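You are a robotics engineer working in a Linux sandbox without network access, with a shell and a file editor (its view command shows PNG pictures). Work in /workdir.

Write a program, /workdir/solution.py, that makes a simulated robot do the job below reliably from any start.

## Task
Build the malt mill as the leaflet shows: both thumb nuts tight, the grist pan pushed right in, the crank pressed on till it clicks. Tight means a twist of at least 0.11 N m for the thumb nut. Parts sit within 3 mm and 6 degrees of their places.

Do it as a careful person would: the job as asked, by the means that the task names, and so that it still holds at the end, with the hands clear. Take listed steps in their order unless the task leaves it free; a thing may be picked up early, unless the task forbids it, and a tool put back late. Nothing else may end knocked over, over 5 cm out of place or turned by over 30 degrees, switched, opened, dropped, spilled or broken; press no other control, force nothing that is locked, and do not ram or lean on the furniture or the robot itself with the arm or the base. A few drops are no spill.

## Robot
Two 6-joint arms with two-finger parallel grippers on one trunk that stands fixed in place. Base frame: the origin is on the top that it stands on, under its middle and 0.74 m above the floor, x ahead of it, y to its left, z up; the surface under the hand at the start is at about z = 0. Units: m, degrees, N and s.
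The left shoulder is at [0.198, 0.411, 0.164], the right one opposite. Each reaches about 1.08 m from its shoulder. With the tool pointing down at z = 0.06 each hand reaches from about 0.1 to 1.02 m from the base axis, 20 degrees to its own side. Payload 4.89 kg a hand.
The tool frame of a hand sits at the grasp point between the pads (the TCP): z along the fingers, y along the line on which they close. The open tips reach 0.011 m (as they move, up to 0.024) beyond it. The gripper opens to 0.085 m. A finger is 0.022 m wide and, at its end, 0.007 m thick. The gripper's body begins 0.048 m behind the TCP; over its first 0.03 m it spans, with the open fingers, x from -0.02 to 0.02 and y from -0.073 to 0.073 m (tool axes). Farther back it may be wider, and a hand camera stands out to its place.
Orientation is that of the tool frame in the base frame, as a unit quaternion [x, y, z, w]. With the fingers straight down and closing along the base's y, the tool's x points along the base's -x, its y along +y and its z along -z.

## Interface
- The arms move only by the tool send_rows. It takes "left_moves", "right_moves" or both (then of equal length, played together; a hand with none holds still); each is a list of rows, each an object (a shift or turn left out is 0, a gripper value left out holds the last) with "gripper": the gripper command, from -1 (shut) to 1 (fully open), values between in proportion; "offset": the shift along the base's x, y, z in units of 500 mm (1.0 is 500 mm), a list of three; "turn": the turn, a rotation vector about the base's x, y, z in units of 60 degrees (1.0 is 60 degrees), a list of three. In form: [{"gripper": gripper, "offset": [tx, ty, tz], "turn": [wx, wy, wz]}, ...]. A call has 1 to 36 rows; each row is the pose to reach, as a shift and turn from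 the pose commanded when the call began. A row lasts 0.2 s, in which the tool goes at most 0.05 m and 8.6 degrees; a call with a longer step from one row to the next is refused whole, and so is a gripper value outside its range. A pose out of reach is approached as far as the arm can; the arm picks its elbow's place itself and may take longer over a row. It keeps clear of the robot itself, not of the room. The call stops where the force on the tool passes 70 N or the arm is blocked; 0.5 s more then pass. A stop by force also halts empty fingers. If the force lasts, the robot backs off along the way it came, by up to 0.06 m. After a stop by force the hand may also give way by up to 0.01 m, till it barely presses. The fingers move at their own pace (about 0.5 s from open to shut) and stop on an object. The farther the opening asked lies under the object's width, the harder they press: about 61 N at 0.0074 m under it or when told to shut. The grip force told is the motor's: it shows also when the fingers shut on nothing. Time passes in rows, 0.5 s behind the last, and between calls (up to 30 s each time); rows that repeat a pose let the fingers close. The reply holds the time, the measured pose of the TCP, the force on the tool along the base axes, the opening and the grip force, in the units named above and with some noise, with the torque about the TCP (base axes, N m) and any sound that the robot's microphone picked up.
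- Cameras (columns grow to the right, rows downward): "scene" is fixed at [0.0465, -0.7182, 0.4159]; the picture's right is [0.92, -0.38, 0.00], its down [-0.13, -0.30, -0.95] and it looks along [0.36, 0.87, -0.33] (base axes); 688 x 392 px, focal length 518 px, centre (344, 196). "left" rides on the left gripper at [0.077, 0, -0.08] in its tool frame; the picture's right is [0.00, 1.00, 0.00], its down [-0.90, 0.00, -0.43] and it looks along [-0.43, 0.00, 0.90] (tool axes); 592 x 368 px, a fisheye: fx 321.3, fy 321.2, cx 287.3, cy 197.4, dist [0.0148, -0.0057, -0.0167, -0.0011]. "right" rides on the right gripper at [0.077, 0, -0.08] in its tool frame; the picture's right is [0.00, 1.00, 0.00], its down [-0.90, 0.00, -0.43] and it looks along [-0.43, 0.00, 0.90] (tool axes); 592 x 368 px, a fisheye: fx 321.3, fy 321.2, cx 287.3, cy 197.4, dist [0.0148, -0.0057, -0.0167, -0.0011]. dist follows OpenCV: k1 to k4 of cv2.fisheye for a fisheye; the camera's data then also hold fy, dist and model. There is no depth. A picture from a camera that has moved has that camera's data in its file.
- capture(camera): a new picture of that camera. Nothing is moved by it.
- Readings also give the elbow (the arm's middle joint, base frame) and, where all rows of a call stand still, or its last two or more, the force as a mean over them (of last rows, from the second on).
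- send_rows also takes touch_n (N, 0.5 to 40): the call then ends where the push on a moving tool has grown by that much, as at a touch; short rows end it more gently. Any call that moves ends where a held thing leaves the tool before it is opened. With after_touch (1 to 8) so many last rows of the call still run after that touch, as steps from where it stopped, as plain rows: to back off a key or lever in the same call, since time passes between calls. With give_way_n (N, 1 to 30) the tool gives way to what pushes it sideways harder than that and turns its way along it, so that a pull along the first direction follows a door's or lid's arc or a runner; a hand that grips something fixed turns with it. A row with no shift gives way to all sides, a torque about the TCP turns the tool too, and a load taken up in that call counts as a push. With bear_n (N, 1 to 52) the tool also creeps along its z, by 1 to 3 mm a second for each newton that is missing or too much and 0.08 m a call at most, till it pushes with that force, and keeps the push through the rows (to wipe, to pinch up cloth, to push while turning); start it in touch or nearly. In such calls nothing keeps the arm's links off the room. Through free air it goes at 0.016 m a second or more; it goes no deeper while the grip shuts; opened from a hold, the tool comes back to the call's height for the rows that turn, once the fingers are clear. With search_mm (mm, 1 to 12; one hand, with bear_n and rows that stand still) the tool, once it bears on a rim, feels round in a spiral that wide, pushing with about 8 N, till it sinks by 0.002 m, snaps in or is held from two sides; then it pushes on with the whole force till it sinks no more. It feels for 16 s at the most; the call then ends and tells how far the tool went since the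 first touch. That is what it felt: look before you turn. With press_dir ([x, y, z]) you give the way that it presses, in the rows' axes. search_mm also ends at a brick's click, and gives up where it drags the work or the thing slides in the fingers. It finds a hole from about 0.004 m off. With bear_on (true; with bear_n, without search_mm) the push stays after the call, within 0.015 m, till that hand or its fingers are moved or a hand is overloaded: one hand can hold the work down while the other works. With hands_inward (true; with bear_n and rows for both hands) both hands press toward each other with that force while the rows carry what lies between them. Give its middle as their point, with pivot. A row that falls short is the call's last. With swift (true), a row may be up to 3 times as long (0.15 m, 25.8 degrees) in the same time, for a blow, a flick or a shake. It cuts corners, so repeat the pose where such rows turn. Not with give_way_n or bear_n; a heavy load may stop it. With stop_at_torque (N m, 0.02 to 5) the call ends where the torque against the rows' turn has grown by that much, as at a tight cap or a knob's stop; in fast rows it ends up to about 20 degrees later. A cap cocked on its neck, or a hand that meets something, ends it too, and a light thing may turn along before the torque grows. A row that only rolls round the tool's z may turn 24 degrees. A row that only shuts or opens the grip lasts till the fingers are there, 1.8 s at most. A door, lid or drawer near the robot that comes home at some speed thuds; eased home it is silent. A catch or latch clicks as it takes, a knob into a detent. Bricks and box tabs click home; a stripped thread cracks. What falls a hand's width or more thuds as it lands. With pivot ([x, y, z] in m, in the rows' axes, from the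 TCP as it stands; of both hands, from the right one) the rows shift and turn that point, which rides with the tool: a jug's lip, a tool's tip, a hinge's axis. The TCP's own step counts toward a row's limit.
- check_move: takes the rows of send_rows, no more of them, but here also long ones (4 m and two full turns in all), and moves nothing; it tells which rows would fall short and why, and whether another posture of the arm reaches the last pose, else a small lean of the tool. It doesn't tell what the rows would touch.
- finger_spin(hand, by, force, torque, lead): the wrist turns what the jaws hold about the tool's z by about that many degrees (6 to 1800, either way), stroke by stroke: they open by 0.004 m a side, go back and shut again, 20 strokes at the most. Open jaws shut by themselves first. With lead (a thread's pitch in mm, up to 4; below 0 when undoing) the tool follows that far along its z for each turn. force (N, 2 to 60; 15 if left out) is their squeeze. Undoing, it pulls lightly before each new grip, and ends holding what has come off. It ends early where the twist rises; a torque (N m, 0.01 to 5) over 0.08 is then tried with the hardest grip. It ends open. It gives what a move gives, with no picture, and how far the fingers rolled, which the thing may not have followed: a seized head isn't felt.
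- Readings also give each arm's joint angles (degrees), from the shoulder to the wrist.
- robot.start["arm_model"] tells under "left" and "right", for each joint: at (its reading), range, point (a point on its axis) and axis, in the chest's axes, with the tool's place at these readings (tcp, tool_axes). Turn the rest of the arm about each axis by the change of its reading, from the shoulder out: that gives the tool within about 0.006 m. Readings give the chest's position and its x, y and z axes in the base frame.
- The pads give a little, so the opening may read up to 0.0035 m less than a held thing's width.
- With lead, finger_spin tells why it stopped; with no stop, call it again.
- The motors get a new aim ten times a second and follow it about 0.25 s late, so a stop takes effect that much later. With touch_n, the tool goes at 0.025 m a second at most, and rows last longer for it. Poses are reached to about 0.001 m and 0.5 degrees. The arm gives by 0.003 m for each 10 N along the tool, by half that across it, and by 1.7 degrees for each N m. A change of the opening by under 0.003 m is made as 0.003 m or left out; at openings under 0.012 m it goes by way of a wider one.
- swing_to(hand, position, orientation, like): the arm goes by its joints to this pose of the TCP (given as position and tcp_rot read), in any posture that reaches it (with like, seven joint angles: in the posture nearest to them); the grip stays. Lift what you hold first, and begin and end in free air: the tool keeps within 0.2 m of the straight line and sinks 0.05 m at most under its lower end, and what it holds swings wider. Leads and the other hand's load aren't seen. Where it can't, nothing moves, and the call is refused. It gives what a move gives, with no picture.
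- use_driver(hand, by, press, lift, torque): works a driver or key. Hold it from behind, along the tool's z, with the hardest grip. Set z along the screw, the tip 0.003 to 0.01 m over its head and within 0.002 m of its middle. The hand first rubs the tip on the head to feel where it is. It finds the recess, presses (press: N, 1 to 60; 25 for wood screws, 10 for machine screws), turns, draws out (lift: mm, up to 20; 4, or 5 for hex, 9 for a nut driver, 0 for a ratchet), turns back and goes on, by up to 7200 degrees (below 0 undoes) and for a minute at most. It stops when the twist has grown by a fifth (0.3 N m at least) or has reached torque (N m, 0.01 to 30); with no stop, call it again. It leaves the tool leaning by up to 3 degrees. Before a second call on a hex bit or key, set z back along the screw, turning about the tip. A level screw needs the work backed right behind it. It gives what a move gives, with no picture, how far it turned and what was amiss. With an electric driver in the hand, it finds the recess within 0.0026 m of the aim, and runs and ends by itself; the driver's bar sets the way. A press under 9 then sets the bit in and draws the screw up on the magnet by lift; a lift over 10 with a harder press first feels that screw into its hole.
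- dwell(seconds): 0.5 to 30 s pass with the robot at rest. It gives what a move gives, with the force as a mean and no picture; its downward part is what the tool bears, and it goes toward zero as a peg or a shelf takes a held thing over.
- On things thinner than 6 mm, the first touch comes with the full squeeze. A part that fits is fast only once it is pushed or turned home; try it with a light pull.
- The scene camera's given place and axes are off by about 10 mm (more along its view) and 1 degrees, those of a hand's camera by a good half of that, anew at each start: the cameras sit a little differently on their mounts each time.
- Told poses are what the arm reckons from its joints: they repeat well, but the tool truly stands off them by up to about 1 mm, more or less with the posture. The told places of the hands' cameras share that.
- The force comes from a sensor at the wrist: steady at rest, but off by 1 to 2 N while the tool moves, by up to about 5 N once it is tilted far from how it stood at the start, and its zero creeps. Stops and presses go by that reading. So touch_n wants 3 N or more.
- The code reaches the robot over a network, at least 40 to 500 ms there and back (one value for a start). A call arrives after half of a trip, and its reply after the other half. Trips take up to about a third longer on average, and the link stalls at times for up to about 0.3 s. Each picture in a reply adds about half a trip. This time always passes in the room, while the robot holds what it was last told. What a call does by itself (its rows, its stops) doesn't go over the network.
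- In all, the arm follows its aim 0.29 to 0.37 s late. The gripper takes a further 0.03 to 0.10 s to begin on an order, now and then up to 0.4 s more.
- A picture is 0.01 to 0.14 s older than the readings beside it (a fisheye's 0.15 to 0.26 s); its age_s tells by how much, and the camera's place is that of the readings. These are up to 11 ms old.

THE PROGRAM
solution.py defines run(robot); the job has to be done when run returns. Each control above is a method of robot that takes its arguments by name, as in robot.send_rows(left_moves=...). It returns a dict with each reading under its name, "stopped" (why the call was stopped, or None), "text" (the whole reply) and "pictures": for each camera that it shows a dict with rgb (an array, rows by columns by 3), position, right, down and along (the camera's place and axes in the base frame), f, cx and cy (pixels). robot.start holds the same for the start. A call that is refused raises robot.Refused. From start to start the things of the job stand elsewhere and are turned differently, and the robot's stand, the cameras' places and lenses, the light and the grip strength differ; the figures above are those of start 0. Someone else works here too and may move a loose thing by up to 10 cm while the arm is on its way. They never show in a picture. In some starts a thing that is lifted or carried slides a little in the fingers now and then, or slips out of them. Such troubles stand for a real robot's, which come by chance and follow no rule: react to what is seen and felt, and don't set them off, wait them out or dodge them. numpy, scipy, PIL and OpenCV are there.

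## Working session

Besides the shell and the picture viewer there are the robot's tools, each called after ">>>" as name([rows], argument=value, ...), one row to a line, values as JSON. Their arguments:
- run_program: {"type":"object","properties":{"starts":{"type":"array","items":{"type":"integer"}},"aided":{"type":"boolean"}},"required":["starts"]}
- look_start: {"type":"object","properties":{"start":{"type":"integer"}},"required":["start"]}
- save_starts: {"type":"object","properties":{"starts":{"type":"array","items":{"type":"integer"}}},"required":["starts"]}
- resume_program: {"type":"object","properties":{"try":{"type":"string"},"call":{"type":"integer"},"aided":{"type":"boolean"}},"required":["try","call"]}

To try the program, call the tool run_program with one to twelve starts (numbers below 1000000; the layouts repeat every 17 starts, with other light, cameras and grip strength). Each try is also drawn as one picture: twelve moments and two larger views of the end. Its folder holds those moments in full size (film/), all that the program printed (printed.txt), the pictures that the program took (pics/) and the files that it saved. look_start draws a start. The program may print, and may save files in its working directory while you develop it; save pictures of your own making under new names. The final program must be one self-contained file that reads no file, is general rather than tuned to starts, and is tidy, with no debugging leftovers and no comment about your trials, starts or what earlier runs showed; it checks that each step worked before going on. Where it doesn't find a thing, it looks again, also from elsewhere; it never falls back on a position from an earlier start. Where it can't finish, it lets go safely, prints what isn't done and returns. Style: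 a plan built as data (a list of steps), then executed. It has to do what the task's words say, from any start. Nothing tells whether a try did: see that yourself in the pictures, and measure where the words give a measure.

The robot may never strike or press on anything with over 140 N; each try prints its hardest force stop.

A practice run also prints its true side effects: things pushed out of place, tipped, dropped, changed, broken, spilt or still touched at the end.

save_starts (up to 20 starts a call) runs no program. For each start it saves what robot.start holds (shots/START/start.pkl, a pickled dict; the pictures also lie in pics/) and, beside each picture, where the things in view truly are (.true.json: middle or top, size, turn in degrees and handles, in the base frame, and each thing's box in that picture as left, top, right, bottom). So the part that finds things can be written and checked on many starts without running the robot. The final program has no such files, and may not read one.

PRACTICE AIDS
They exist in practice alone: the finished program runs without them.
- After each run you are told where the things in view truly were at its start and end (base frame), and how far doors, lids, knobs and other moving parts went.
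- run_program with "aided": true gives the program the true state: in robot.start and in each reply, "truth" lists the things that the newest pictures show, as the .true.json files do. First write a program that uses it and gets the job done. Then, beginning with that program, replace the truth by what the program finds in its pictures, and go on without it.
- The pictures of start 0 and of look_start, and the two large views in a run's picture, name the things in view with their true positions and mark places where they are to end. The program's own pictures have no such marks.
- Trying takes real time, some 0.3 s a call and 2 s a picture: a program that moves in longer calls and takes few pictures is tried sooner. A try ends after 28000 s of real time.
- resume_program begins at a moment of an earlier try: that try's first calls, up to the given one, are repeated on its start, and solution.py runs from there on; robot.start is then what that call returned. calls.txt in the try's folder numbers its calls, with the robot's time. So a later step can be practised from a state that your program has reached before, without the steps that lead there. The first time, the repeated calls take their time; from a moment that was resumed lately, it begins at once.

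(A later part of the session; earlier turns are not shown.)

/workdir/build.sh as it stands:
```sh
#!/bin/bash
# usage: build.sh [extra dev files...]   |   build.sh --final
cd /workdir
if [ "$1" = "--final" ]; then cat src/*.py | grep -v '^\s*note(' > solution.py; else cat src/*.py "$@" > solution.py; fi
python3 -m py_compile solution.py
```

```bash
cd /workdir && cat src/k_job.py
```

```text
# ---------------------------------------------------------------- the job

TRIES = 24
SEATED = 2.5 * MM
NUT_SNUG, NUT_TIGHT, NUT_PITCH = 0.06, 0.16, 1.0


class Job:
    def __init__(self, robot):
        self.bench = Bench()
        self.rig = Rig(robot, self.bench)
        self.lookout, self.planner = Lookout(self.rig), Planner(self.rig, self.bench)
        self.likeness = None  # the held part in the tool frame, as it best fitted the first view of it there
        self.slack = None  # of a nut that isn't tight yet: the hand, its pose there in the mill's frame, and the most turns to go

    def persist(self, name, attempt):
        """Repeats an attempt till it says that it is done; tells whether it came to that."""
        self.planner.failed, self.lookout.doubted, setback, tries = [], set(), None, 0
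        while (tries := tries + 1) <= TRIES:
            try:
                note("==", name, checkpoint(self, name, setback))
                if setback:
                    self.recover(setback)
                    setback = None
                if attempt():
                    return True
            except Setback as trouble:
                print(f"{name}: {trouble}")
                note("SETBACK", trouble)
                setback, tries = trouble, tries + trouble.gravity
        return False

    def recover(self, setback):
        """Gets the hands clear and empty, and finds again what was lost."""
        for hand in HANDS:
            if self.rig.held[hand]:
                self.put_down_anywhere(hand)
            self.get_clear(hand)
        if isinstance(setback, Doubt) and setback.part is self.bench.frame:
            self.lookout.find_frame()
        elif isinstance(setback, Doubt):
            self.lookout.inspect(setback.part)
        elif isinstance(setback, Lost):
            self.lookout.look_for(setback.kind, setback.place)

    def get_clear(self, hand):
        """Draws a hand that stands close to something straight back or up, whichever leaves more room."""
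        rig, here = self.rig, self.rig.tool(hand)
        if rig.clearance(hand, rig.joints(hand))[0] < 0.01:
            ways = [straight(here, pose) for pose in (here @ RETREAT, shift(0, 0, LIFT) @ here)]
            rig.line(hand, max(ways, key=lambda way: rig.clearance(hand, rig.arms[hand].solve(way)).sum())[-1], touch_n=10)

    def stand_clear(self):
        self.recover(None)
        return all([self.rig.park(hand) for hand in HANDS])

    def let_all_go(self):
        """Lowers what the hands still hold till it rests on something, and leaves it there."""
        for hand in filter(self.rig.held.get, HANDS):
            self.rig.feel(hand, self.lookout.on_table(self.rig.tool(hand)), 3)
            self.leave(hand)
        return True

    # -------- what an attempt does

    def survey(self):
        self.lookout.survey()
        return True

    def place_frame(self):
        frame, transfer = self.bench.frame, self.planner.frame_move()
        if transfer and transfer.part is not frame:
            self.lookout.inspect(transfer.part)
            transfer = self.planner.frame_move()
        if transfer:
            self.move(transfer)
        return transfer is None

    def advance(self, step):
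        """Makes the next transfer that a step needs; tells whether the step is done."""
        if not step.lift and not any(map(self.bench.on_frame, self.bench.loose)) and step.name not in self.bench.mounted:
            self.advance(PLAN[PLAN.index(step) - 1])
        elif step.name not in self.bench.mounted:
            self.move(self.next_transfer(step))
        if step.name not in self.bench.mounted:
            return False
        if self.slack:
            self.tighten(step)
        self.check(step)
        return True

    def next_transfer(self, step):
        bench, planner = self.bench, self.planner
        parts = [part for part in bench.loose if part.kind == step.kind]
        if not parts:
            raise Missing(f"no {step.kind} is in sight", step.kind, bench.frame.middle)
        if len(parts) > 1:
            parts.sort(key=lambda part: -1 if bench.on_frame(part) else getattr(planner.direct(step, part), "cost", np.inf))
        self.lookout.inspect(parts[0])
        transfer = planner.choose(step, parts[0])
        if transfer.part is not parts[0]:
            self.lookout.inspect(transfer.part)
            transfer = planner.choose(step, parts[0])
        return transfer

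    def move(self, transfer):
        step, hand = transfer.step, transfer.hand
        note("transfer", transfer.part.kind, hand, step and step.name, transfer.cost, "tilt", tilt(transfer.source @ transfer.grasp.tool), tilt(transfer.target @ transfer.grasp.tool), "DRAG" * transfer.dragged)
        try:
            if transfer.part is self.bench.frame:
                self.slide_frame(transfer)
            elif transfer.dragged:
                (self.push_home if step else self.drag_out)(transfer)
            elif step:
                self.take(transfer, min(LIFT, step.lift * MM))
                self.mount(transfer)
            else:
                self.take(transfer, LIFT)
                self.put_down(hand, transfer.target)
        except Slip as slip:
            self.rig.held[hand] = None
            raise Lost(str(slip), transfer.part.kind, self.rig.tool(hand)[:3, 3])
        except Setback:
            self.planner.failed.append((hand, (transfer.target if self.rig.held[hand] else transfer.source) @ transfer.grasp.tool))
            if self.rig.held[hand] and step and not step.lift:
                self.leave(hand)
            raise

    # -------- taking and putting down

    def come_down(self, hand, pose, gap=None):
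        """Brings the hand to a low pose, after a look from above whether all around is as it was."""
        rig = self.rig
        rig.make_way(hand, [pose])
        rise = rig.rise(pose, load=rig.held[hand])
        if rise < 0.01:
            return rig.reach(hand, pose, gap)
        above = [shift(aside + rise * Z) @ pose for aside in (0 * X, *0.03 * COMPASS)]
        room = np.minimum(0.015, rig.clearance(hand, rig.arms[hand].solve(above), gap, rig.held[hand]))
        with suppress(NoWay):
            rig.reach(hand, above[room.argmax()], gap)
            self.lookout.review([rig.capture(hand)])
        return rig.reach(hand, pose, gap, touch_n=9)

    def grasp(self, transfer):
        """Closes the hand on a part after a last look at it, and gives the part as it sits in the tool's frame."""
        rig, hand, part, grasp = self.rig, transfer.hand, transfer.part, transfer.grasp
        others, seen = self.bench.things(part), part.at(transfer.source)
        goal = seen.pose @ grasp.tool
        rig.make_way(hand, [goal, goal @ BACK_OFF, transfer.target @ grasp.tool])
        self.come_down(hand, goal @ BACK_OFF, opening(grasp.width))
        view = rig.capture(hand)
        self.lookout.review([view])
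        seen = fit(seen, [view], flat_play(seen, 3, 0 if part.kind == "thumb nut" and seen.pose[2, 2] > 0.9 else 3), others)
        note("seen", show(inv(transfer.source) @ seen.pose), support(seen, [view], others), fill(seen, [view]))
        if support(seen, [view], others) < 0.7 * least_support(part.kind):
            raise Setback(f"the {part.kind} doesn't lie as it did")
        goal = seen.pose @ grasp.tool
        rig.follow(hand, [*straight(rig.tool(hand), goal @ RETREAT), *straight(goal @ RETREAT, goal, 0.005)], touch_n=7)
        rig.grip(hand, 0)
        if abs(rig.gap(hand) - grasp.width) > min(3.5 * MM, 0.7 * grasp.width):
            rig.grip(hand, opening(grasp.width))
            rig.line(hand, rig.tool(hand) @ BACK_OFF)
            raise Setback(f"the fingers didn't close on the {part.kind} as they should")
        view = rig.capture(hand)
        seen = refine(seen, [view], flat_play(seen, 1, 2), others)
        note("held", show(grasp.tool @ inv(view.tool) @ seen.pose), support(seen, [view], others), "gap", rig.gap(hand) * 1e3, grasp.width * 1e3)
        likeness = fit_in_fingers(seen, view) if support(seen, [view], others) > 0.5 * least_support(part.kind) else seen
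        self.likeness = seen.at(inv(view.tool) @ likeness.pose)
        return seen.at(inv(view.tool) @ seen.pose)

    def take(self, transfer, lift):
        rig, hand = self.rig, transfer.hand
        rig.held[hand] = self.grasp(transfer)
        self.bench.loose.remove(transfer.part)
        try:
            if lift:
                rig.follow(hand, self.planner.way_up(hand, lift), touch_n=13)
        except Stuck:
            self.leave(hand, opening(transfer.grasp.width))
            raise

    def let_go(self, hand, gap=None):
        rig = self.rig
        rig.held[hand] = None
        rig.grip(hand, gap or letting_go(rig.gap(hand)))
        rig.line(hand, rig.tool(hand) @ RETREAT, step=0.008)

    def leave(self, hand, gap=None):
        """Lets a part go where it is, to be taken again later."""
        held = self.rig.held[hand]
        self.bench.loose.append(held.at(self.rig.tool(hand) @ held.pose))
        self.let_go(hand, gap)

    def release(self, step, hand):
        """Enters the part in the hand as mounted."""
        self.bench.mounted[step.name], self.rig.held[hand] = at_seat(step, self.bench.frame.scale), None

    def put_down(self, hand, target):
        rig, held = self.rig, self.rig.held[hand]
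        self.come_down(hand, shift(0, 0, LIFT) @ target @ inv(held.pose))
        self.watch_load(hand, rig.capture(hand))
        goal, idle = target @ inv(held.pose), rig.force(hand)
        rig.line(hand, shift(0, 0, 0.012) @ goal, touch_n=9)
        rig.feel(hand, shift(0, 0, -0.003) @ goal, 3)
        rig.ease(hand, idle)
        held.pose = inv(rig.tool(hand)) @ target
        self.leave(hand, opening(rig.gap(hand)))

    def put_down_anywhere(self, hand):
        rig, held = self.rig, self.rig.held[hand]
        target = self.planner.resting_place(hand, held)
        try:
            self.put_down(hand, target)
        except Slip:
            rig.held[hand] = None
        except Setback:
            self.planner.failed.append((hand, target @ inv(held.pose)))
            raise

    def drag_out(self, transfer):
        """Pinches a part and draws it out of a tight spot; how it lies after that has to be seen."""
        rig, hand, part, grasp = self.rig, transfer.hand, transfer.part, transfer.grasp
        rig.make_way(hand, [transfer.source @ grasp.tool, transfer.target @ grasp.tool])
        self.come_down(hand, transfer.source @ grasp.tool @ BACK_OFF, grasp.width)
        rig.line(hand, transfer.source @ grasp.tool, step=0.005, touch_n=7)
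        try:
            rig.grip(hand, 0)
            rig.line(hand, transfer.target @ grasp.tool, step=0.005, touch_n=13)
        finally:
            self.let_go(hand, opening(grasp.width))
        self.bench.loose.remove(part)
        self.lookout.look_for(part.kind, part.at(transfer.target).middle)

    def slide_frame(self, transfer):
        """Drags the frame over the table; the hand bears only a part of its weight."""
        rig, hand, frame = self.rig, transfer.hand, self.bench.frame
        held = self.grasp(transfer)
        try:
            rig.send(hand, [shift(0, 0, SKIM) @ rig.tool(hand)])
            goal = transfer.target @ inv(held.pose)
            goal[2, 3] = rig.tool(hand)[2, 3]
            rig.line(hand, goal, step=0.005, touch_n=40)
        finally:
            frame.pose = self.lookout.on_table(rig.tool(hand) @ held.pose @ inv(transfer.source) @ frame.pose)
            rig.grip(hand, opening(transfer.grasp.width))
            rig.line(hand, rig.tool(hand) @ BACK_OFF)
            self.lookout.find_frame()

    def watch_load(self, hand, view):
        """Follows a part that has slid in the fingers."""
        held, before = self.rig.held[hand], self.likeness.at(view.tool @ self.likeness.pose)
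        still, slid = refine(before, [view], play(view.tool, (0.2, 0.2, 0.2), (0.3, 0.3, 0.3))), fit_in_fingers(before, view)
        change = inv(view.tool) @ slid.pose @ inv(self.likeness.pose)
        note("load", show(change), support(still, [view]), support(slid, [view]), "SLID" * int(support(slid, [view]) > 1.55 * support(still, [view])))
        if support(slid, [view]) > 1.55 * support(still, [view]):
            held.pose, self.likeness.pose = change @ held.pose, change @ self.likeness.pose

    # -------- mounting

    def mount(self, transfer):
        """Brings the held part to its entry, and lets the step's action put it home."""
        rig, bench, step, hand = self.rig, self.bench, transfer.step, transfer.hand
        turned = at_seat(step, bench.frame.scale).pose
        turned[:3, :3] = bench.frame.pose[:3, :3].T @ transfer.target[:3, :3]

        def home():
            """The tool's pose with the part in its seat, after a new look at the part and the frame."""
            view = rig.capture(hand)
            self.watch_load(hand, view)
            self.lookout.track_frame([view], rig.loads())
            return bench.frame.pose @ turned @ inv(rig.held[hand].pose)

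        entry = shift(self.planner.entry(step))
        if step.lift:
            self.come_down(hand, shift(0, 0, step.lift * MM) @ entry @ bench.frame.pose @ turned @ inv(rig.held[hand].pose))
            rig.line(hand, shift(0, 0, 0.006) @ entry @ home(), step=0.008, touch_n=9)
        getattr(self, step.action)(step, hand, home)

    def short_of(self, hand, goal, direction):
        note("off", (self.bench.frame.pose[:3, :3].T @ (self.rig.tool(hand) - goal)[:3, 3] * 1e3).round(2))
        return (goal - self.rig.tool(hand))[:3, 3] @ direction

    def lead_in(self, step, hand, home, enough, push=10):
        """Feels the part in from its entry till it is short of its seat by no more than enough; gives the goal
        and the idle force. Where it stands on a rim, the hand searches for the hole, or backs off and looks again."""
        rig = self.rig
        for _ in range(3):
            goal, entry = home(), self.planner.entry(step)
            rig.line(hand, shift(entry) @ goal, touch_n=9)
            idle, inward = rig.force(hand), -unit(entry)
            rig.feel(hand, shift(0.004 * inward) @ goal, 5)
            if self.short_of(hand, goal, inward) > enough:
                rig.press(hand, inward, push, search_mm=3)
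            if self.short_of(hand, goal, inward) <= enough:
                return goal, idle
            rig.ease(hand, idle)
            rig.line(hand, shift(entry - 0.006 * inward) @ goal, step=0.005)
        raise Setback("it doesn't go in")

    def insert(self, step, hand, home):
        _, idle = self.lead_in(step, hand, home, SEATED + step.drop * MM)
        self.rig.ease(hand, idle)
        self.release(step, hand)
        self.let_go(hand)

    def screw(self, step, hand, home):
        """Gives the nut a quarter turn under a light push, till it withstands a light pull; then lets it go."""
        rig = self.rig
        for attempt in range(4):
            goal, idle = self.lead_in(step, hand, home, 9 * MM, 6)
            if attempt:
                rig.press(hand, -Z, 6, search_mm=2)
                rig.ease(hand, idle)
            quarter = [rig.tool(hand) @ turn(Z, angle) for angle in (0, 0, *range(0, 91, 15))]
            rig.send(hand, quarter, bear_n=5, press_dir=list(-Z))
            started = rig.tool(hand)
            rig.send(hand, [shift(0, 0, 0.004) @ started])
            if rig.tool(hand)[2, 3] < started[2, 3] + 0.8 * MM:
                turns = int(self.short_of(hand, goal, -Z) / MM / NUT_PITCH) + 4
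                self.slack = hand, inv(self.bench.frame.pose) @ started @ turn(Z, -90), turns
                self.release(step, hand)
                rig.grip(hand, rig.gap(hand) + 0.009)
                return
            rig.line(hand, shift(0, 0, 0.01) @ started)
            rig.line(hand, shift(0, 0, 0.01) @ started @ turn(Z, -90))
        raise Setback("the nut doesn't take the thread")

    def tighten(self, step):
        """Spins the slack nut down till it is snug, and twists it tight."""
        rig, bench, (hand, around, turns) = self.rig, self.bench, self.slack
        if apart(rig.tool(hand), bench.frame.pose @ around)[0] > 0.01:
            self.come_down(hand, bench.frame.pose @ around @ BACK_OFF, 0.036)
            self.lookout.track_frame([rig.capture(hand)])
            around = around @ shift(0, 0, 0.002)
        rig.line(hand, bench.frame.pose @ around, step=0.005)
        rig.line(hand, bench.frame.pose @ around)
        spin = partial(rig.call, "finger_spin", hand=hand, by=360, force=15, torque=NUT_SNUG, lead=NUT_PITCH)
        tight = any(spin()["stopped"] and self.twist(hand) for _ in range(turns))
        self.slack = None
        if not tight:
            raise Lost("the nut doesn't come tight", step.kind, bench.placed(bench.mounted.pop(step.name)).middle)
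        rig.line(hand, rig.tool(hand) @ RETREAT, step=0.008)

    def twist(self, hand):
        """Turns a nut on in small steps, by 45 degrees at the most; tells whether the twist has come to a tight one."""
        rig, twists = self.rig, [0.0, 0.0]
        idle = np.mean([rig.call("dwell", seconds=0.5)[f"{hand}_ft_torque"][2] for _ in range(4)])
        rig.grip(hand, 0)
        while len(twists) < 17 and np.mean(twists[-3:]) < NUT_TIGHT:
            twists.append(rig.send(hand, [rig.tool(hand) @ turn(Z, 3)] * 2)[f"{hand}_ft_torque"][2] - idle)
        note("twists", idle, twists[2:], rig.heard)
        rig.grip(hand, rig.gap(hand) + 0.009)
        return np.mean(twists[-3:]) >= NUT_TIGHT

    def press(self, step, hand, home):
        """Presses the crank on till it clicks, while the other hand backs the frame."""
        rig, helper = self.rig, other(hand)
        inward, goal = -unit(self.planner.entry(step)), home()
        cost, backstop = self.planner.backstop(hand, goal)
        if not np.isfinite(cost):
            raise Setback("the other hand can't back the frame")
        rig.reach(helper, backstop, 0.0)
        try:
            rig.feel(helper, shift(-0.026 * inward) @ backstop, 4)
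            rig.heard = ""
            goal, idle = self.lead_in(step, hand, home, 8 * MM, 8)
            for force in (8, 14, 20, 27, 35, 43, 52):
                if "snap" not in rig.heard and "click" not in rig.heard:
                    rig.press(hand, inward, force)
            note("pressed", force, self.short_of(hand, goal, inward) * 1e3, rig.heard)
            rig.ease(hand, idle)
            if "snap" not in rig.heard and "click" not in rig.heard:
                rig.line(hand, shift(self.planner.entry(step) - 0.006 * inward) @ goal, step=0.005)
                raise Setback("the crank didn't click")
        finally:
            rig.line(helper, backstop)
        self.release(step, hand)
        self.let_go(hand, 0.02)
        rig.call("dwell", seconds=4)

    def slide(self, step, hand, home):
        """Slides the pan in just above the frame's base, as far as it goes, and sets it down."""
        rig, goal, entry = self.rig, home(), self.planner.entry(step)
        inward, raised = self.bench.frame.pose[:3, 1], shift(0, 0, entry[2])
        rig.line(hand, shift(entry) @ goal)
        idle = rig.force(hand)
        for force in (4, 8):
            rig.feel(hand, shift(0.007 * step.final * inward) @ raised @ goal, force)
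            short = self.short_of(hand, goal, inward)
            if short < SEATED:
                break
        if short > 2 * SEATED and step.lift:
            rig.line(hand, shift(entry) @ goal, step=0.008)
            raise Setback("the pan doesn't go in")
        rig.ease(hand, idle)
        rig.feel(hand, shift(0, 0, -2 * entry[2]) @ rig.tool(hand), 3)
        rig.ease(hand, idle)
        if short > 2 * SEATED:
            raise Setback("the pan doesn't go right in")
        self.release(step, hand)
        self.let_go(hand)

    def push_home(self, transfer):
        """Pushes the pan on with the shut fingers, till it meets its stop."""
        rig, hand, tool = self.rig, transfer.hand, transfer.grasp.tool
        self.come_down(hand, transfer.source @ tool, 0.0)
        rig.feel(hand, transfer.target @ shift(0.02 * Y) @ tool, 6)
        self.bench.loose.remove(transfer.part)
        self.release(transfer.step, hand)
        rig.line(hand, transfer.source @ tool)

    def check(self, step):
        """Looks whether the part sits in its place, from more sides if that is in doubt. One that doesn't is left
        to be taken again, unless it was felt to come fast."""
        bench, lookout, seated = self.bench, self.lookout, self.bench.mounted[step.name]
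        views = [self.rig.capture(min(HANDS, key=lambda hand: apart(self.rig.tool(hand), bench.placed(seated).pose)[0]))]
        for more in ((), (0.2, 0.2)):
            views += lookout.look_round(bench.placed(seated).middle, more, 35, subjects=[bench.frame])
            lookout.track_frame(views)
            seen, share = lookout.seated(bench.placed(seated), views)
            astray = np.linalg.norm(seen.middle - bench.placed(seated).middle) > SEATED
            if share > least_support(step.kind) and not astray:
                break
        note("checked", "ASTRAY" * int(astray), "WEAK" * int(share < least_support(step.kind)))
        missing = share < 0.6 * least_support(step.kind)
        if step.fast or step.final and not (astray or missing):
            return
        del bench.mounted[step.name]
        if missing:
            raise Lost(f"the {step.kind} isn't in its place", step.kind, seen.middle)
        bench.loose.append(seen)
        if step.final:
            raise Setback(f"the {step.kind} sits off its place")


def run(robot):
    job = Job(robot)
    tasks = [("finding the parts", job.survey), ("making room round the frame", job.place_frame)]
    tasks += [(step.name, partial(job.advance, step)) for step in PLAN]
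    undone = list(itertools.dropwhile(lambda task: job.persist(*task), tasks))
    if not job.persist("standing clear", job.stand_clear):
        job.persist("letting go", job.let_all_go)
        undone.append(("standing clear", None))
    print("Not done: " + ", ".join(name for name, _ in undone) if undone else "The malt mill is built.")
```

```bash
cd /workdir && ./build.sh --final && cp solution.py final_v10.py && rm -rf src_v10 && cp -r src src_v10 && wc solution.py && grep -n "note(\|checkpoint\|show(" solution.py; df -h /workdir | tail -1; du -sh runs
```

```text
  2771  16982 144509 solution.py
/dev/vda        252G  8.7G   73G  11% /
7.2G	runs
```

>>> run_program(starts=[51,52,53,54,55,56,57,58,59,60])

```text
start 51: the program ran to its end; ended at 1585 s after 495 calls; force stops 0; side effects: none; picture: runs/039_start51/film.png
truly, at the start (base frame, m): mill frame middle [0.294, 0.238, 0.064], turned -12.0 degrees; bronze bearing middle [0.131, 0.58, 0.016], turned -20.0 degrees; bronze bearing middle [0.224, 0.389, 0.016], turned -75.0 degrees; bronze bearing middle [0.17, 0.231, 0.016], turned -157.0 degrees; bronze bearing middle [0.272, 0.551, 0.016], turned -73.0 degrees; drive roller middle [0.416, -0.058, 0.02], turned 5.0 degrees; idle roller middle [0.483, -0.039, 0.02], turned -175.0 degrees; keeper bar middle [0.201, 0.601, 0.01], turned 77.0 degrees; keeper bar middle [0.365, 0.549, 0.01], turned -6.0 degrees; malt hopper middle [0.548, 0.293, 0.051], turned -86.0 degrees; grist pan middle [0.487, 0.56, 0.02], turned -107.0 degrees; thumb nut middle [0.326, 0.03, 0.008], turned 127.0 degrees; thumb nut middle [0.209, 0.02, 0.008], turned 148.0 degrees; mill crank middle [0.309, -0.173, 0.011], turned 21.0 degrees; roller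 cradle middle [0.449, -0.042, 0.005], turned -85.0 degrees; leaflet middle [0.652, -0.106, 0.125], turned -93.0 degrees
truly, at the end (base frame, m): mill frame middle [0.291, 0.216, 0.064], turned -12.0 degrees; bronze bearing middle [0.344, 0.189, 0.095], turned 168.0 degrees; bronze bearing middle [0.35, 0.219, 0.095], turned -12.0 degrees; bronze bearing middle [0.231, 0.212, 0.095], turned 168.0 degrees; bronze bearing middle [0.238, 0.242, 0.095], turned 168.0 degrees; drive roller middle [0.299, 0.199, 0.095], turned -102.0 degrees; idle roller middle [0.294, 0.231, 0.095], turned 78.0 degrees; keeper bar middle [0.347, 0.204, 0.111], turned -12.0 degrees; keeper bar middle [0.234, 0.227, 0.111], turned 167.0 degrees; malt hopper middle [0.291, 0.215, 0.133], turned -12.0 degrees; grist pan middle [0.287, 0.206, 0.038], turned -11.0 degrees; thumb nut middle [0.347, 0.204, 0.13], turned 107.0 degrees; thumb nut middle [0.235, 0.227, 0.13], turned 124.0 degrees; mill crank middle [0.4, 0.178, 0.062], turned -110.0 degrees
The malt mill is built.

start 52: the program ran to its end; ended at 2092 s after 637 calls; force stops 0; side effects: none; picture: runs/039_start52/film.png
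truly, at the start (base frame, m): mill frame middle [0.351, -0.082, 0.062], turned -124.0 degrees; bronze bearing middle [0.251, 0.062, 0.014], turned 6.0 degrees; bronze bearing middle [0.205, -0.12, 0.014], turned 7.0 degrees; bronze bearing middle [0.287, 0.182, 0.014], turned 146.0 degrees; bronze bearing middle [0.134, -0.093, 0.014], turned -135.0 degrees; drive roller middle [0.303, -0.311, 0.018], turned 0.0 degrees; idle roller middle [0.373, -0.299, 0.018], turned 180.0 degrees; keeper bar middle [0.494, 0.249, 0.007], turned -153.0 degrees; keeper bar middle [0.047, 0.263, 0.007], turned 20.0 degrees; malt hopper middle [0.476, 0.096, 0.049], turned -85.0 degrees; grist pan middle [0.249, 0.313, 0.018], turned -40.0 degrees; thumb nut middle [0.126, -0.236, 0.005], turned -159.0 degrees; thumb nut middle [0.039, -0.174, 0.005], turned -99.0 degrees; mill crank middle [0.287, -0.454, 0.008], turned -10.0 degrees; leaflet middle [0.587, -0.427, 0.14], turned -90.0 degrees; roller cradle middle [0.338, -0.299, 0.003], turned -90.0 degrees
truly, at the end (base frame, m): mill frame middle [0.353, -0.083, 0.062], turned -121.0 degrees; drive roller middle [0.334, -0.085, 0.094], turned 148.0 degrees; keeper bar middle [0.384, -0.033, 0.111], turned -124.0 degrees; keeper bar middle [0.323, -0.133, 0.111], turned 59.0 degrees; malt hopper middle [0.354, -0.083, 0.133], turned -121.0 degrees; grist pan middle [0.344, -0.077, 0.036], turned -121.0 degrees; thumb nut middle [0.384, -0.033, 0.13], turned -58.0 degrees; mill crank middle [0.28, -0.175, 0.06], turned -31.0 degrees; leaflet middle [0.587, -0.427, 0.14], turned -90.0 degrees
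rear left bearing: a part slipped out of the fingers
front left bearing: the keeper bar seems to have been moved
front right bearing: a part slipped out of the fingers
front right bearing: the keeper bar seems to have been moved
right keeper bar: the keeper bar seems to have been moved
right keeper bar: the keeper bar isn't where it was seen
crank: a part slipped out of the fingers
The malt mill is built.

start 53: the program ran to its end; ended at 1539 s after 564 calls; force stops 0; side effects: none; picture: runs/039_start53/film.png
truly, at the start (base frame, m): mill frame middle [0.49, 0.113, 0.064], turned 178.0 degrees; bronze bearing middle [0.103, 0.113, 0.016], turned -10.0 degrees; bronze bearing middle [0.191, -0.005, 0.016], turned 129.0 degrees; bronze bearing middle [0.246, 0.21, 0.016], turned -149.0 degrees; bronze bearing middle [0.278, -0.058, 0.016], turned 81.0 degrees; drive roller middle [0.396, -0.139, 0.02], turned 22.0 degrees; idle roller middle [0.453, -0.103, 0.02], turned 22.0 degrees; keeper bar middle [0.25, 0.53, 0.01], turned 103.0 degrees; keeper bar middle [0.317, 0.299, 0.01], turned -135.0 degrees; malt hopper middle [0.331, 0.117, 0.051], turned 10.0 degrees; grist pan middle [0.529, 0.345, 0.02], turned 158.0 degrees; thumb nut middle [0.199, -0.101, 0.008], turned 60.0 degrees; thumb nut middle [0.276, -0.203, 0.008], turned 79.0 degrees; mill crank middle [0.135, -0.196, 0.01], turned 33.0 degrees; leaflet middle [0.632, -0.24, 0.143], turned -90.0 degrees; roller cradle middle [0.423, -0.115, 0.005], turned -69.0 degrees
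truly, at the end (base frame, m): mill frame middle [0.49, 0.113, 0.064], turned 178.0 degrees; drive roller middle [0.479, 0.128, 0.095], turned 88.0 degrees; keeper bar middle [0.432, 0.115, 0.111], turned -1.0 degrees; malt hopper middle [0.489, 0.114, 0.133], turned -2.0 degrees; grist pan middle [0.49, 0.123, 0.038], turned 178.0 degrees; thumb nut middle [0.432, 0.115, 0.13], turned 18.0 degrees; thumb nut middle [0.547, 0.111, 0.13], turned 63.0 degrees; mill crank middle [0.375, 0.131, 0.062], turned -87.0 degrees
crank: a part slipped out of the fingers
crank: a part slipped out of the fingers
crank: a part slipped out of the fingers
The malt mill is built.

start 54: the program ran to its end; ended at 1569 s after 555 calls; force stops 0; side effects: none; picture: runs/039_start54/film.png
truly, at the start (base frame, m): mill frame middle [0.175, -0.01, 0.063], turned -81.0 degrees; bronze bearing middle [0.407, 0.102, 0.014], turned 31.0 degrees; bronze bearing middle [0.088, 0.186, 0.014], turned 67.0 degrees; bronze bearing middle [0.276, 0.126, 0.014], turned 4.0 degrees; bronze bearing middle [0.315, 0.378, 0.014], turned -136.0 degrees; drive roller middle [0.366, -0.1, 0.018], turned 0.0 degrees; idle roller middle [0.437, -0.087, 0.018], turned 180.0 degrees; keeper bar middle [0.45, 0.045, 0.007], turned 22.0 degrees; keeper bar middle [0.299, 0.266, 0.007], turned 150.0 degrees; malt hopper middle [0.428, 0.241, 0.049], turned 152.0 degrees; grist pan middle [0.405, 0.446, 0.018], turned 18.0 degrees; thumb nut middle [0.117, -0.177, 0.005], turned -147.0 degrees; thumb nut middle [0.227, -0.175, 0.005], turned 84.0 degrees; mill crank middle [0.262, -0.306, 0.008], turned 40.0 degrees; leaflet middle [0.62, -0.323, 0.126], turned -92.0 degrees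; roller cradle middle [0.402, -0.087, 0.002], turned -90.0 degrees
truly, at the end (base frame, m): mill frame middle [0.2, -0.055, 0.063], turned -55.0 degrees; drive roller middle [0.194, -0.074, 0.095], turned -145.0 degrees; idle roller middle [0.213, -0.046, 0.095], turned 35.0 degrees; keeper bar middle [0.165, -0.006, 0.112], turned -57.0 degrees; keeper bar middle [0.234, -0.103, 0.112], turned 125.0 degrees; malt hopper middle [0.2, -0.056, 0.135], turned 125.0 degrees; grist pan middle [0.191, -0.063, 0.036], turned -56.0 degrees; thumb nut middle [0.166, -0.006, 0.131], turned -170.0 degrees; thumb nut middle [0.234, -0.104, 0.131], turned -47.0 degrees; mill crank middle [0.255, -0.161, 0.061], turned 57.0 degrees
right keeper bar: a part slipped out of the fingers
The malt mill is built.

start 55: the program ran to its end; ended at 1527 s after 490 calls; force stops 0; side effects: none; picture: runs/039_start55/film.png
truly, at the start (base frame, m): mill frame middle [0.356, 0.003, 0.055], turned -88.0 degrees; bronze bearing middle [0.251, 0.116, 0.007], turned 123.0 degrees; bronze bearing middle [0.246, 0.218, 0.007], turned 114.0 degrees; bronze bearing middle [0.233, -0.079, 0.007], turned -13.0 degrees; drive roller middle [0.414, -0.246, 0.011], turned -1.0 degrees; idle roller middle [0.484, -0.234, 0.011], turned 179.0 degrees; keeper bar middle [0.188, 0.035, 0.001], turned -171.0 degrees; keeper bar middle [0.333, 0.266, 0.001], turned -91.0 degrees; malt hopper middle [0.531, 0.145, 0.042], turned -125.0 degrees; grist pan middle [0.368, 0.436, 0.011], turned -94.0 degrees; thumb nut middle [0.151, -0.103, -0.001], turned 25.0 degrees; thumb nut middle [0.321, -0.15, -0.001], turned -18.0 degrees; mill crank middle [0.276, -0.33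, 0.001], turned -16.0 degrees; leaflet middle [0.656, -0.267, 0.132], turned -91.0 degrees; roller cradle middle [0.449, -0.234, -0.004], turned -91.0 degrees
truly, at the end (base frame, m): mill frame middle [0.355, 0.005, 0.055], turned -101.0 degrees; drive roller middle [0.337, -0.003, 0.087], turned 168.0 degrees; idle roller middle [0.37, 0.001, 0.087], turned -11.0 degrees; keeper bar middle [0.343, -0.052, 0.103], turned -101.0 degrees; keeper bar middle [0.366, 0.062, 0.103], turned -103.0 degrees; malt hopper middle [0.354, 0.006, 0.126], turned -102.0 degrees; grist pan middle [0.344, 0.007, 0.029], turned -102.0 degrees; thumb nut middle [0.366, 0.062, 0.122], turned -68.0 degrees; thumb nut middle [0.343, -0.052, 0.122], turned 104.0 degrees; mill crank middle [0.316, -0.106, 0.053], turned 162.0 degrees
The malt mill is built.

start 56: the program ran to its end; ended at 1783 s after 622 calls; force stops 0; side effects: none; picture: runs/039_start56/film.png
truly, at the start (base frame, m): mill frame middle [0.223, 0.113, 0.055], turned 13.0 degrees; bronze bearing middle [0.081, 0.047, 0.008], turned -28.0 degrees; bronze bearing middle [0.202, 0.247, 0.008], turned 165.0 degrees; bronze bearing middle [0.079, 0.216, 0.008], turned 121.0 degrees; bronze bearing middle [0.151, 0.371, 0.008], turned 145.0 degrees; drive roller middle [0.351, -0.088, 0.012], turned 35.0 degrees; idle roller middle [0.399, -0.039, 0.012], turned -145.0 degrees; keeper bar middle [0.485, 0.189, 0.002], turned -114.0 degrees; keeper bar middle [0.197, 0.38, 0.002], turned -5.0 degrees; malt hopper middle [0.422, 0.33, 0.042], turned -81.0 degrees; grist pan middle [0.256, 0.54, 0.012], turned -98.0 degrees; thumb nut middle [0.209, -0.145, 0.0], turned -84.0 degrees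; thumb nut middle [0.164, -0.141, 0.0], turned 56.0 degrees; mill crank middle [0.247, -0.27, 0.002], turned -28.0 degrees; leaflet middle [0.607, -0.157, 0.135], turned -83.0 degrees; roller cradle middle [0.371, -0.058, -0.003], turned -55.0 degrees
truly, at the end (base frame, m): mill frame middle [0.22, 0.113, 0.055], turned 13.0 degrees; bronze bearing middle [0.168, 0.086, 0.086], turned 13.0 degrees; bronze bearing middle [0.279, 0.111, 0.086], turned 13.0 degrees; drive roller middle [0.235, 0.101, 0.086], turned -77.0 degrees; idle roller middle [0.218, 0.128, 0.086], turned 103.0 degrees; keeper bar middle [0.165, 0.1, 0.102], turned -169.0 degrees; keeper bar middle [0.276, 0.125, 0.102], turned -167.0 degrees; malt hopper middle [0.22, 0.113, 0.124], turned -167.0 degrees; grist pan middle [0.223, 0.102, 0.029], turned 14.0 degrees; thumb nut middle [0.165, 0.1, 0.121], turned 4.0 degrees; mill crank middle [0.335, 0.123, 0.053], turned -81.0 degrees
rear left bearing: a part slipped out of the fingers
grist pan into the frame's mouth: no grasp fits the pan
grist pan into the frame's mouth: no grasp fits the pan
grist pan into the frame's mouth: no grasp fits the pan
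grist pan into the frame's mouth: no grasp fits the pan
grist pan into the frame's mouth: no grasp fits the pan
grist pan into the frame's mouth: no grasp fits the pan
grist pan into the frame's mouth: no grasp fits the pan
grist pan into the frame's mouth: no grasp fits the pan
grist pan into the frame's mouth: no grasp fits the pan
grist pan into the frame's mouth: no grasp fits the pan
grist pan into the frame's mouth: no grasp fits the pan
grist pan into the frame's mouth: no grasp fits the pan
The malt mill is built.

start 57: the program ran to its end; ended at 1659 s after 527 calls; force stops 0; side effects: none; picture: runs/039_start57/film.png
truly, at the start (base frame, m): mill frame middle [0.274, -0.03, 0.056], turned -77.0 degrees; bronze bearing middle [0.099, -0.011, 0.008], turned -91.0 degrees; bronze bearing middle [0.091, 0.107, 0.008], turned 126.0 degrees; bronze bearing middle [0.337, 0.189, 0.008], turned 149.0 degrees; bronze bearing middle [0.162, -0.048, 0.008], turned -112.0 degrees; drive roller middle [0.431, -0.225, 0.012], turned -18.0 degrees; idle roller middle [0.499, -0.234, 0.012], turned 162.0 degrees; keeper bar middle [0.306, 0.3, 0.002], turned -61.0 degrees; keeper bar middle [0.515, 0.003, 0.002], turned 47.0 degrees; malt hopper middle [0.255, 0.175, 0.043], turned 8.0 degrees; grist pan middle [0.589, 0.324, 0.012], turned -91.0 degrees; thumb nut middle [0.186, -0.229, 0.0], turned 30.0 degrees; thumb nut middle [0.312, -0.285, 0.0], turned 125.0 degrees; mill crank middle [0.213, -0.302, 0.003], turned 4.0 degrees; leaflet middle [0.666, -0.301, 0.123], turned -88.0 degrees; roller cradle middle [0.467, -0.224, -0.003], turned -108.0 degrees
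truly, at the end (base frame, m): mill frame middle [0.268, -0.028, 0.056], turned -67.0 degrees; bronze bearing middle [0.26, 0.03, 0.086], turned -67.0 degrees; bronze bearing middle [0.277, -0.086, 0.086], turned -67.0 degrees; drive roller middle [0.259, -0.046, 0.086], turned -157.0 degrees; idle roller middle [0.283, -0.023, 0.086], turned 23.0 degrees; keeper bar middle [0.291, -0.081, 0.102], turned -66.0 degrees; keeper bar middle [0.245, 0.024, 0.102], turned 112.0 degrees; malt hopper middle [0.268, -0.029, 0.125], turned -67.0 degrees; grist pan middle [0.259, -0.032, 0.03], turned -66.0 degrees; thumb nut middle [0.291, -0.08, 0.121], turned -170.0 degrees; thumb nut middle [0.246, 0.024, 0.121], turned -159.0 degrees; mill crank middle [0.3, -0.139, 0.054], turned 77.0 degrees
crank: the right arm fell short
The malt mill is built.

start 58: the program ran to its end; ended at 1812 s after 620 calls; force stops 0; side effects: none; picture: runs/039_start58/film.png
truly, at the start (base frame, m): mill frame middle [0.093, -0.141, 0.055], turned 91.0 degrees; bronze bearing middle [0.237, -0.196, 0.009], turned 132.0 degrees; bronze bearing middle [0.38, -0.068, 0.009], turned -132.0 degrees; bronze bearing middle [0.173, 0.019, 0.009], turned 57.0 degrees; bronze bearing middle [0.227, -0.135, 0.009], turned 43.0 degrees; drive roller middle [0.318, -0.324, 0.012], turned 23.0 degrees; idle roller middle [0.374, -0.286, 0.012], turned -157.0 degrees; keeper bar middle [0.271, 0.247, 0.003], turned 130.0 degrees; keeper bar middle [0.33, -0.128, 0.003], turned -158.0 degrees; malt hopper middle [0.37, 0.045, 0.042], turned -74.0 degrees; grist pan middle [0.498, 0.224, 0.013], turned -43.0 degrees; thumb nut middle [0.153, -0.291, 0.001], turned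 -18.0 degrees; thumb nut middle [0.042, -0.288, 0.001], turned 32.0 degrees; mill crank middle [0.254, -0.529, 0.003], turned 21.0 degrees; roller cradle middle [0.343, -0.299, -0.002], turned -67.0 degrees; leaflet middle [0.558, -0.365, 0.132], turned -84.0 degrees
truly, at the end (base frame, m): mill frame middle [0.16, -0.119, 0.055], turned 91.0 degrees; bronze bearing middle [0.145, -0.064, 0.085], turned -89.0 degrees; bronze bearing middle [0.175, -0.174, 0.085], turned 91.0 degrees; bronze bearing middle [0.174, -0.063, 0.085], turned 91.0 degrees; bronze bearing middle [0.146, -0.174, 0.085], turned 91.0 degrees; drive roller middle [0.174, -0.108, 0.085], turned 1.0 degrees; idle roller middle [0.145, -0.12, 0.085], turned -179.0 degrees; keeper bar middle [0.161, -0.175, 0.1], turned 89.0 degrees; keeper bar middle [0.159, -0.064, 0.1], turned 91.0 degrees; malt hopper middle [0.16, -0.119, 0.122], turned -89.0 degrees; grist pan middle [0.17, -0.118, 0.029], turned 91.0 degrees; thumb nut middle [0.161, -0.174, 0.119], turned 141.0 degrees; thumb nut middle [0.159, -0.064, 0.119], turned 101.0 degrees; mill crank middle [0.174, -0.008, 0.053], turned 0.0 degrees
right thumb nut: the crank seems to have been moved
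right thumb nut: the hopper seems to have been moved
crank: no free way for the left arm
The malt mill is built.

start 59: the program ran to its end; ended at 1438 s after 476 calls; force stops 0; side effects: none; picture: runs/039_start59/film.png
truly, at the start (base frame, m): mill frame middle [0.372, -0.132, 0.063], turned -166.0 degrees; bronze bearing middle [0.223, 0.12, 0.013], turned 143.0 degrees; bronze bearing middle [0.507, -0.159, 0.013], turned 68.0 degrees; bronze bearing middle [0.115, 0.158, 0.013], turned 163.0 degrees; bronze bearing middle [0.55, 0.095, 0.013], turned -16.0 degrees; drive roller middle [0.386, -0.418, 0.017], turned 19.0 degrees; idle roller middle [0.448, -0.382, 0.017], turned -161.0 degrees; keeper bar middle [0.063, -0.109, 0.007], turned 157.0 degrees; keeper bar middle [0.064, 0.085, 0.007], turned -90.0 degrees; malt hopper middle [0.441, 0.038, 0.049], turned -97.0 degrees; grist pan middle [0.332, 0.256, 0.017], turned -30.0 degrees; thumb nut middle [0.214, -0.148, 0.005], turned 136.0 degrees; thumb nut middle [0.187, -0.353, 0.005], turned -8.0 degrees; mill crank middle [0.286, -0.543, 0.007], turned -3.0 degrees; roller cradle middle [0.415, -0.393, 0.002], turned -71.0 degrees; leaflet middle [0.643, -0.487, 0.137], turned -92.0 degrees
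truly, at the end (base frame, m): mill frame middle [0.374, -0.131, 0.063], turned -167.0 degrees; bronze bearing middle [0.436, -0.133, 0.095], turned -167.0 degrees; bronze bearing middle [0.313, -0.129, 0.095], turned -167.0 degrees; bronze bearing middle [0.319, -0.159, 0.095], turned -167.0 degrees; bronze bearing middle [0.429, -0.102, 0.095], turned 13.0 degrees; drive roller middle [0.359, -0.118, 0.095], turned 103.0 degrees; idle roller middle [0.378, -0.146, 0.095], turned -77.0 degrees; keeper bar middle [0.433, -0.117, 0.112], turned -167.0 degrees; keeper bar middle [0.316, -0.143, 0.112], turned -167.0 degrees; malt hopper middle [0.373, -0.13, 0.135], turned -167.0 degrees; grist pan middle [0.371, -0.12, 0.035], turned -167.0 degrees; thumb nut middle [0.432, -0.117, 0.131], turned -70.0 degrees; thumb nut middle [0.316, -0.144, 0.131], turned 157.0 degrees; mill crank middle [0.254, -0.142, 0.061], turned 88.0 degrees; leaflet middle [0.643, -0.487, 0.137], turned -92.0 degrees
The malt mill is built.

start 60: the program ran to its end; ended at 1792 s after 564 calls; force stops 0; side effects: none; picture: runs/039_start60/film.png
truly, at the start (base frame, m): mill frame middle [0.263, -0.158, 0.063], turned -86.0 degrees; bronze bearing middle [0.07, 0.049, 0.015], turned -74.0 degrees; bronze bearing middle [0.3, -0.014, 0.015], turned -126.0 degrees; bronze bearing middle [0.244, 0.068, 0.015], turned -121.0 degrees; bronze bearing middle [0.188, 0.018, 0.015], turned -125.0 degrees; drive roller middle [0.285, -0.397, 0.019], turned 11.0 degrees; idle roller middle [0.349, -0.37, 0.019], turned -169.0 degrees; keeper bar middle [0.362, 0.284, 0.009], turned 21.0 degrees; keeper bar middle [0.169, 0.196, 0.009], turned -132.0 degrees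; malt hopper middle [0.41, -0.013, 0.05], turned -175.0 degrees; grist pan middle [0.366, 0.152, 0.019], turned -139.0 degrees; thumb nut middle [0.163, -0.346, 0.007], turned -22.0 degrees; thumb nut middle [0.151, -0.301, 0.007], turned 172.0 degrees; mill crank middle [0.165, -0.503, 0.009], turned -25.0 degrees; leaflet middle [0.528, -0.414, 0.138], turned -84.0 degrees; roller cradle middle [0.316, -0.377, 0.004], turned -79.0 degrees
truly, at the end (base frame, m): mill frame middle [0.26, -0.159, 0.063], turned -105.0 degrees; bronze bearing middle [0.26, -0.099, 0.094], turned -105.0 degrees; bronze bearing middle [0.289, -0.107, 0.094], turned -105.0 degrees; drive roller middle [0.242, -0.167, 0.094], turned 165.0 degrees; idle roller middle [0.275, -0.163, 0.094], turned -15.0 degrees; keeper bar middle [0.274, -0.103, 0.11], turned -104.0 degrees; keeper bar middle [0.246, -0.215, 0.11], turned 75.0 degrees; malt hopper middle [0.26, -0.159, 0.133], turned -105.0 degrees; grist pan middle [0.25, -0.155, 0.037], turned -104.0 degrees; thumb nut middle [0.245, -0.215, 0.129], turned 44.0 degrees; thumb nut middle [0.274, -0.103, 0.129], turned -169.0 degrees; mill crank middle [0.216, -0.267, 0.061], turned -10.0 degrees; leaflet middle [0.528, -0.414, 0.138], turned -84.0 degrees
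crank: the right arm fell short
The malt mill is built.
```

```bash
cd /workdir; cat verdict.py; ls runs/039_start56 runs/039_start56/film | head -40; python3 verdict.py 039 2>&1 | cut -c1-400
```

```text
# verdict.py RUN... : last truth of each part in the mill's frame, against its seat
import sys,pickle,numpy as np,glob,re
SEATS={'bronze bearing':[(sx*57.4,sy*15.1,95.7) for sx in(1,-1) for sy in(1,-1)],'idle roller':[(0,15.1,94.5)],'drive roller':[(13,-15.1,94.5)],
'keeper bar':[(57.4,0,111.4),(-57.4,0,111.4)],'thumb nut':[(57.4,0,129.6),(-57.4,0,129.6)],'mill crank':[(114.8,-15.1,61.6)],'malt hopper':[(0,0,133.2)],'grist pan':[(0,-10.2,38.2)]}
for run in sorted(sum([glob.glob(f'/workdir/runs/{a}*') for a in sys.argv[1:]],[])):
    try: D=pickle.load(open(run+'/log.pkl','rb'))
    except Exception as e: print(run,e);continue
    res={}
    for e in D['log']:
        T=e['truth'] or [];F=[t for t in T if t['name']=='mill frame']
        if not F: continue
        F=F[0];s=F['size'][0]/.1553;a=np.radians(F['yaw']);R=np.array([[np.cos(a),-np.sin(a),0],[np.sin(a),np.cos(a),0],[0,0,1]]);o=np.r_[F['centre'][:2],F['foot_top_z'][0]]
        for t in T:
            if t['name'] in SEATS:
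                p=(np.array(t['centre'])-o)@R*1e3;S=np.array(SEATS[t['name']])*s;k=np.linalg.norm(S-p,axis=1).argmin()
                if np.linalg.norm(S[k]-p)<(14 if 'bear' in t['name'] else 70): res[t['name'],k]=((p-S[k]).round(1),round((t['yaw']-F['yaw']+45)%90-45) if 'nut' not in t['name'] else 0,t['tilt'])
    bad=[f"{n.split()[-1]}{k}{v[0].tolist()}y{v[1]}t{v[2]}" for (n,k),v in res.items() if np.linalg.norm(v[0])>2.2 or abs(v[1])>3 or 2<v[2]%90<88 or 'pan' in n or 'crank' in n]
    print(run.split('/')[-1],len(res),'of 13',*bad)
runs/039_start56:
calls.txt
film
film.png
pics
printed.txt
solution.py

runs/039_start56/film:
00_0s.png
01_46s.png
02_111s.png
03_155s.png
04_266s.png
05_377s.png
06_593s.png
07_834s.png
08_1061s.png
09_1244s.png
10_1540s.png
11_1783s.png
/workdir/runs/039_start51 [Errno 2] No such file or directory: '/workdir/runs/039_start51/log.pkl'
/workdir/runs/039_start52 [Errno 2] No such file or directory: '/workdir/runs/039_start52/log.pkl'
/workdir/runs/039_start53 [Errno 2] No such file or directory: '/workdir/runs/039_start53/log.pkl'
/workdir/runs/039_start54 [Errno 2] No such file or directory: '/workdir/runs/039_start54/log.pkl'
/workdir/runs/039_start55 [Errno 2] No such file or directory: '/workdir/runs/039_start55/log.pkl'
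/workdir/runs/039_start56 [Errno 2] No such file or directory: '/workdir/runs/039_start56/log.pkl'
/workdir/runs/039_start57 [Errno 2] No such file or directory: '/workdir/runs/039_start57/log.pkl'
/workdir/runs/039_start58 [Errno 2] No such file or directory: '/workdir/runs/039_start58/log.pkl'
/workdir/runs/039_start59 [Errno 2] No such file or directory: '/workdir/runs/039_start59/log.pkl'
/workdir/runs/039_start60 [Errno 2] No such file or directory: '/workdir/runs/039_start60/log.pkl'
```

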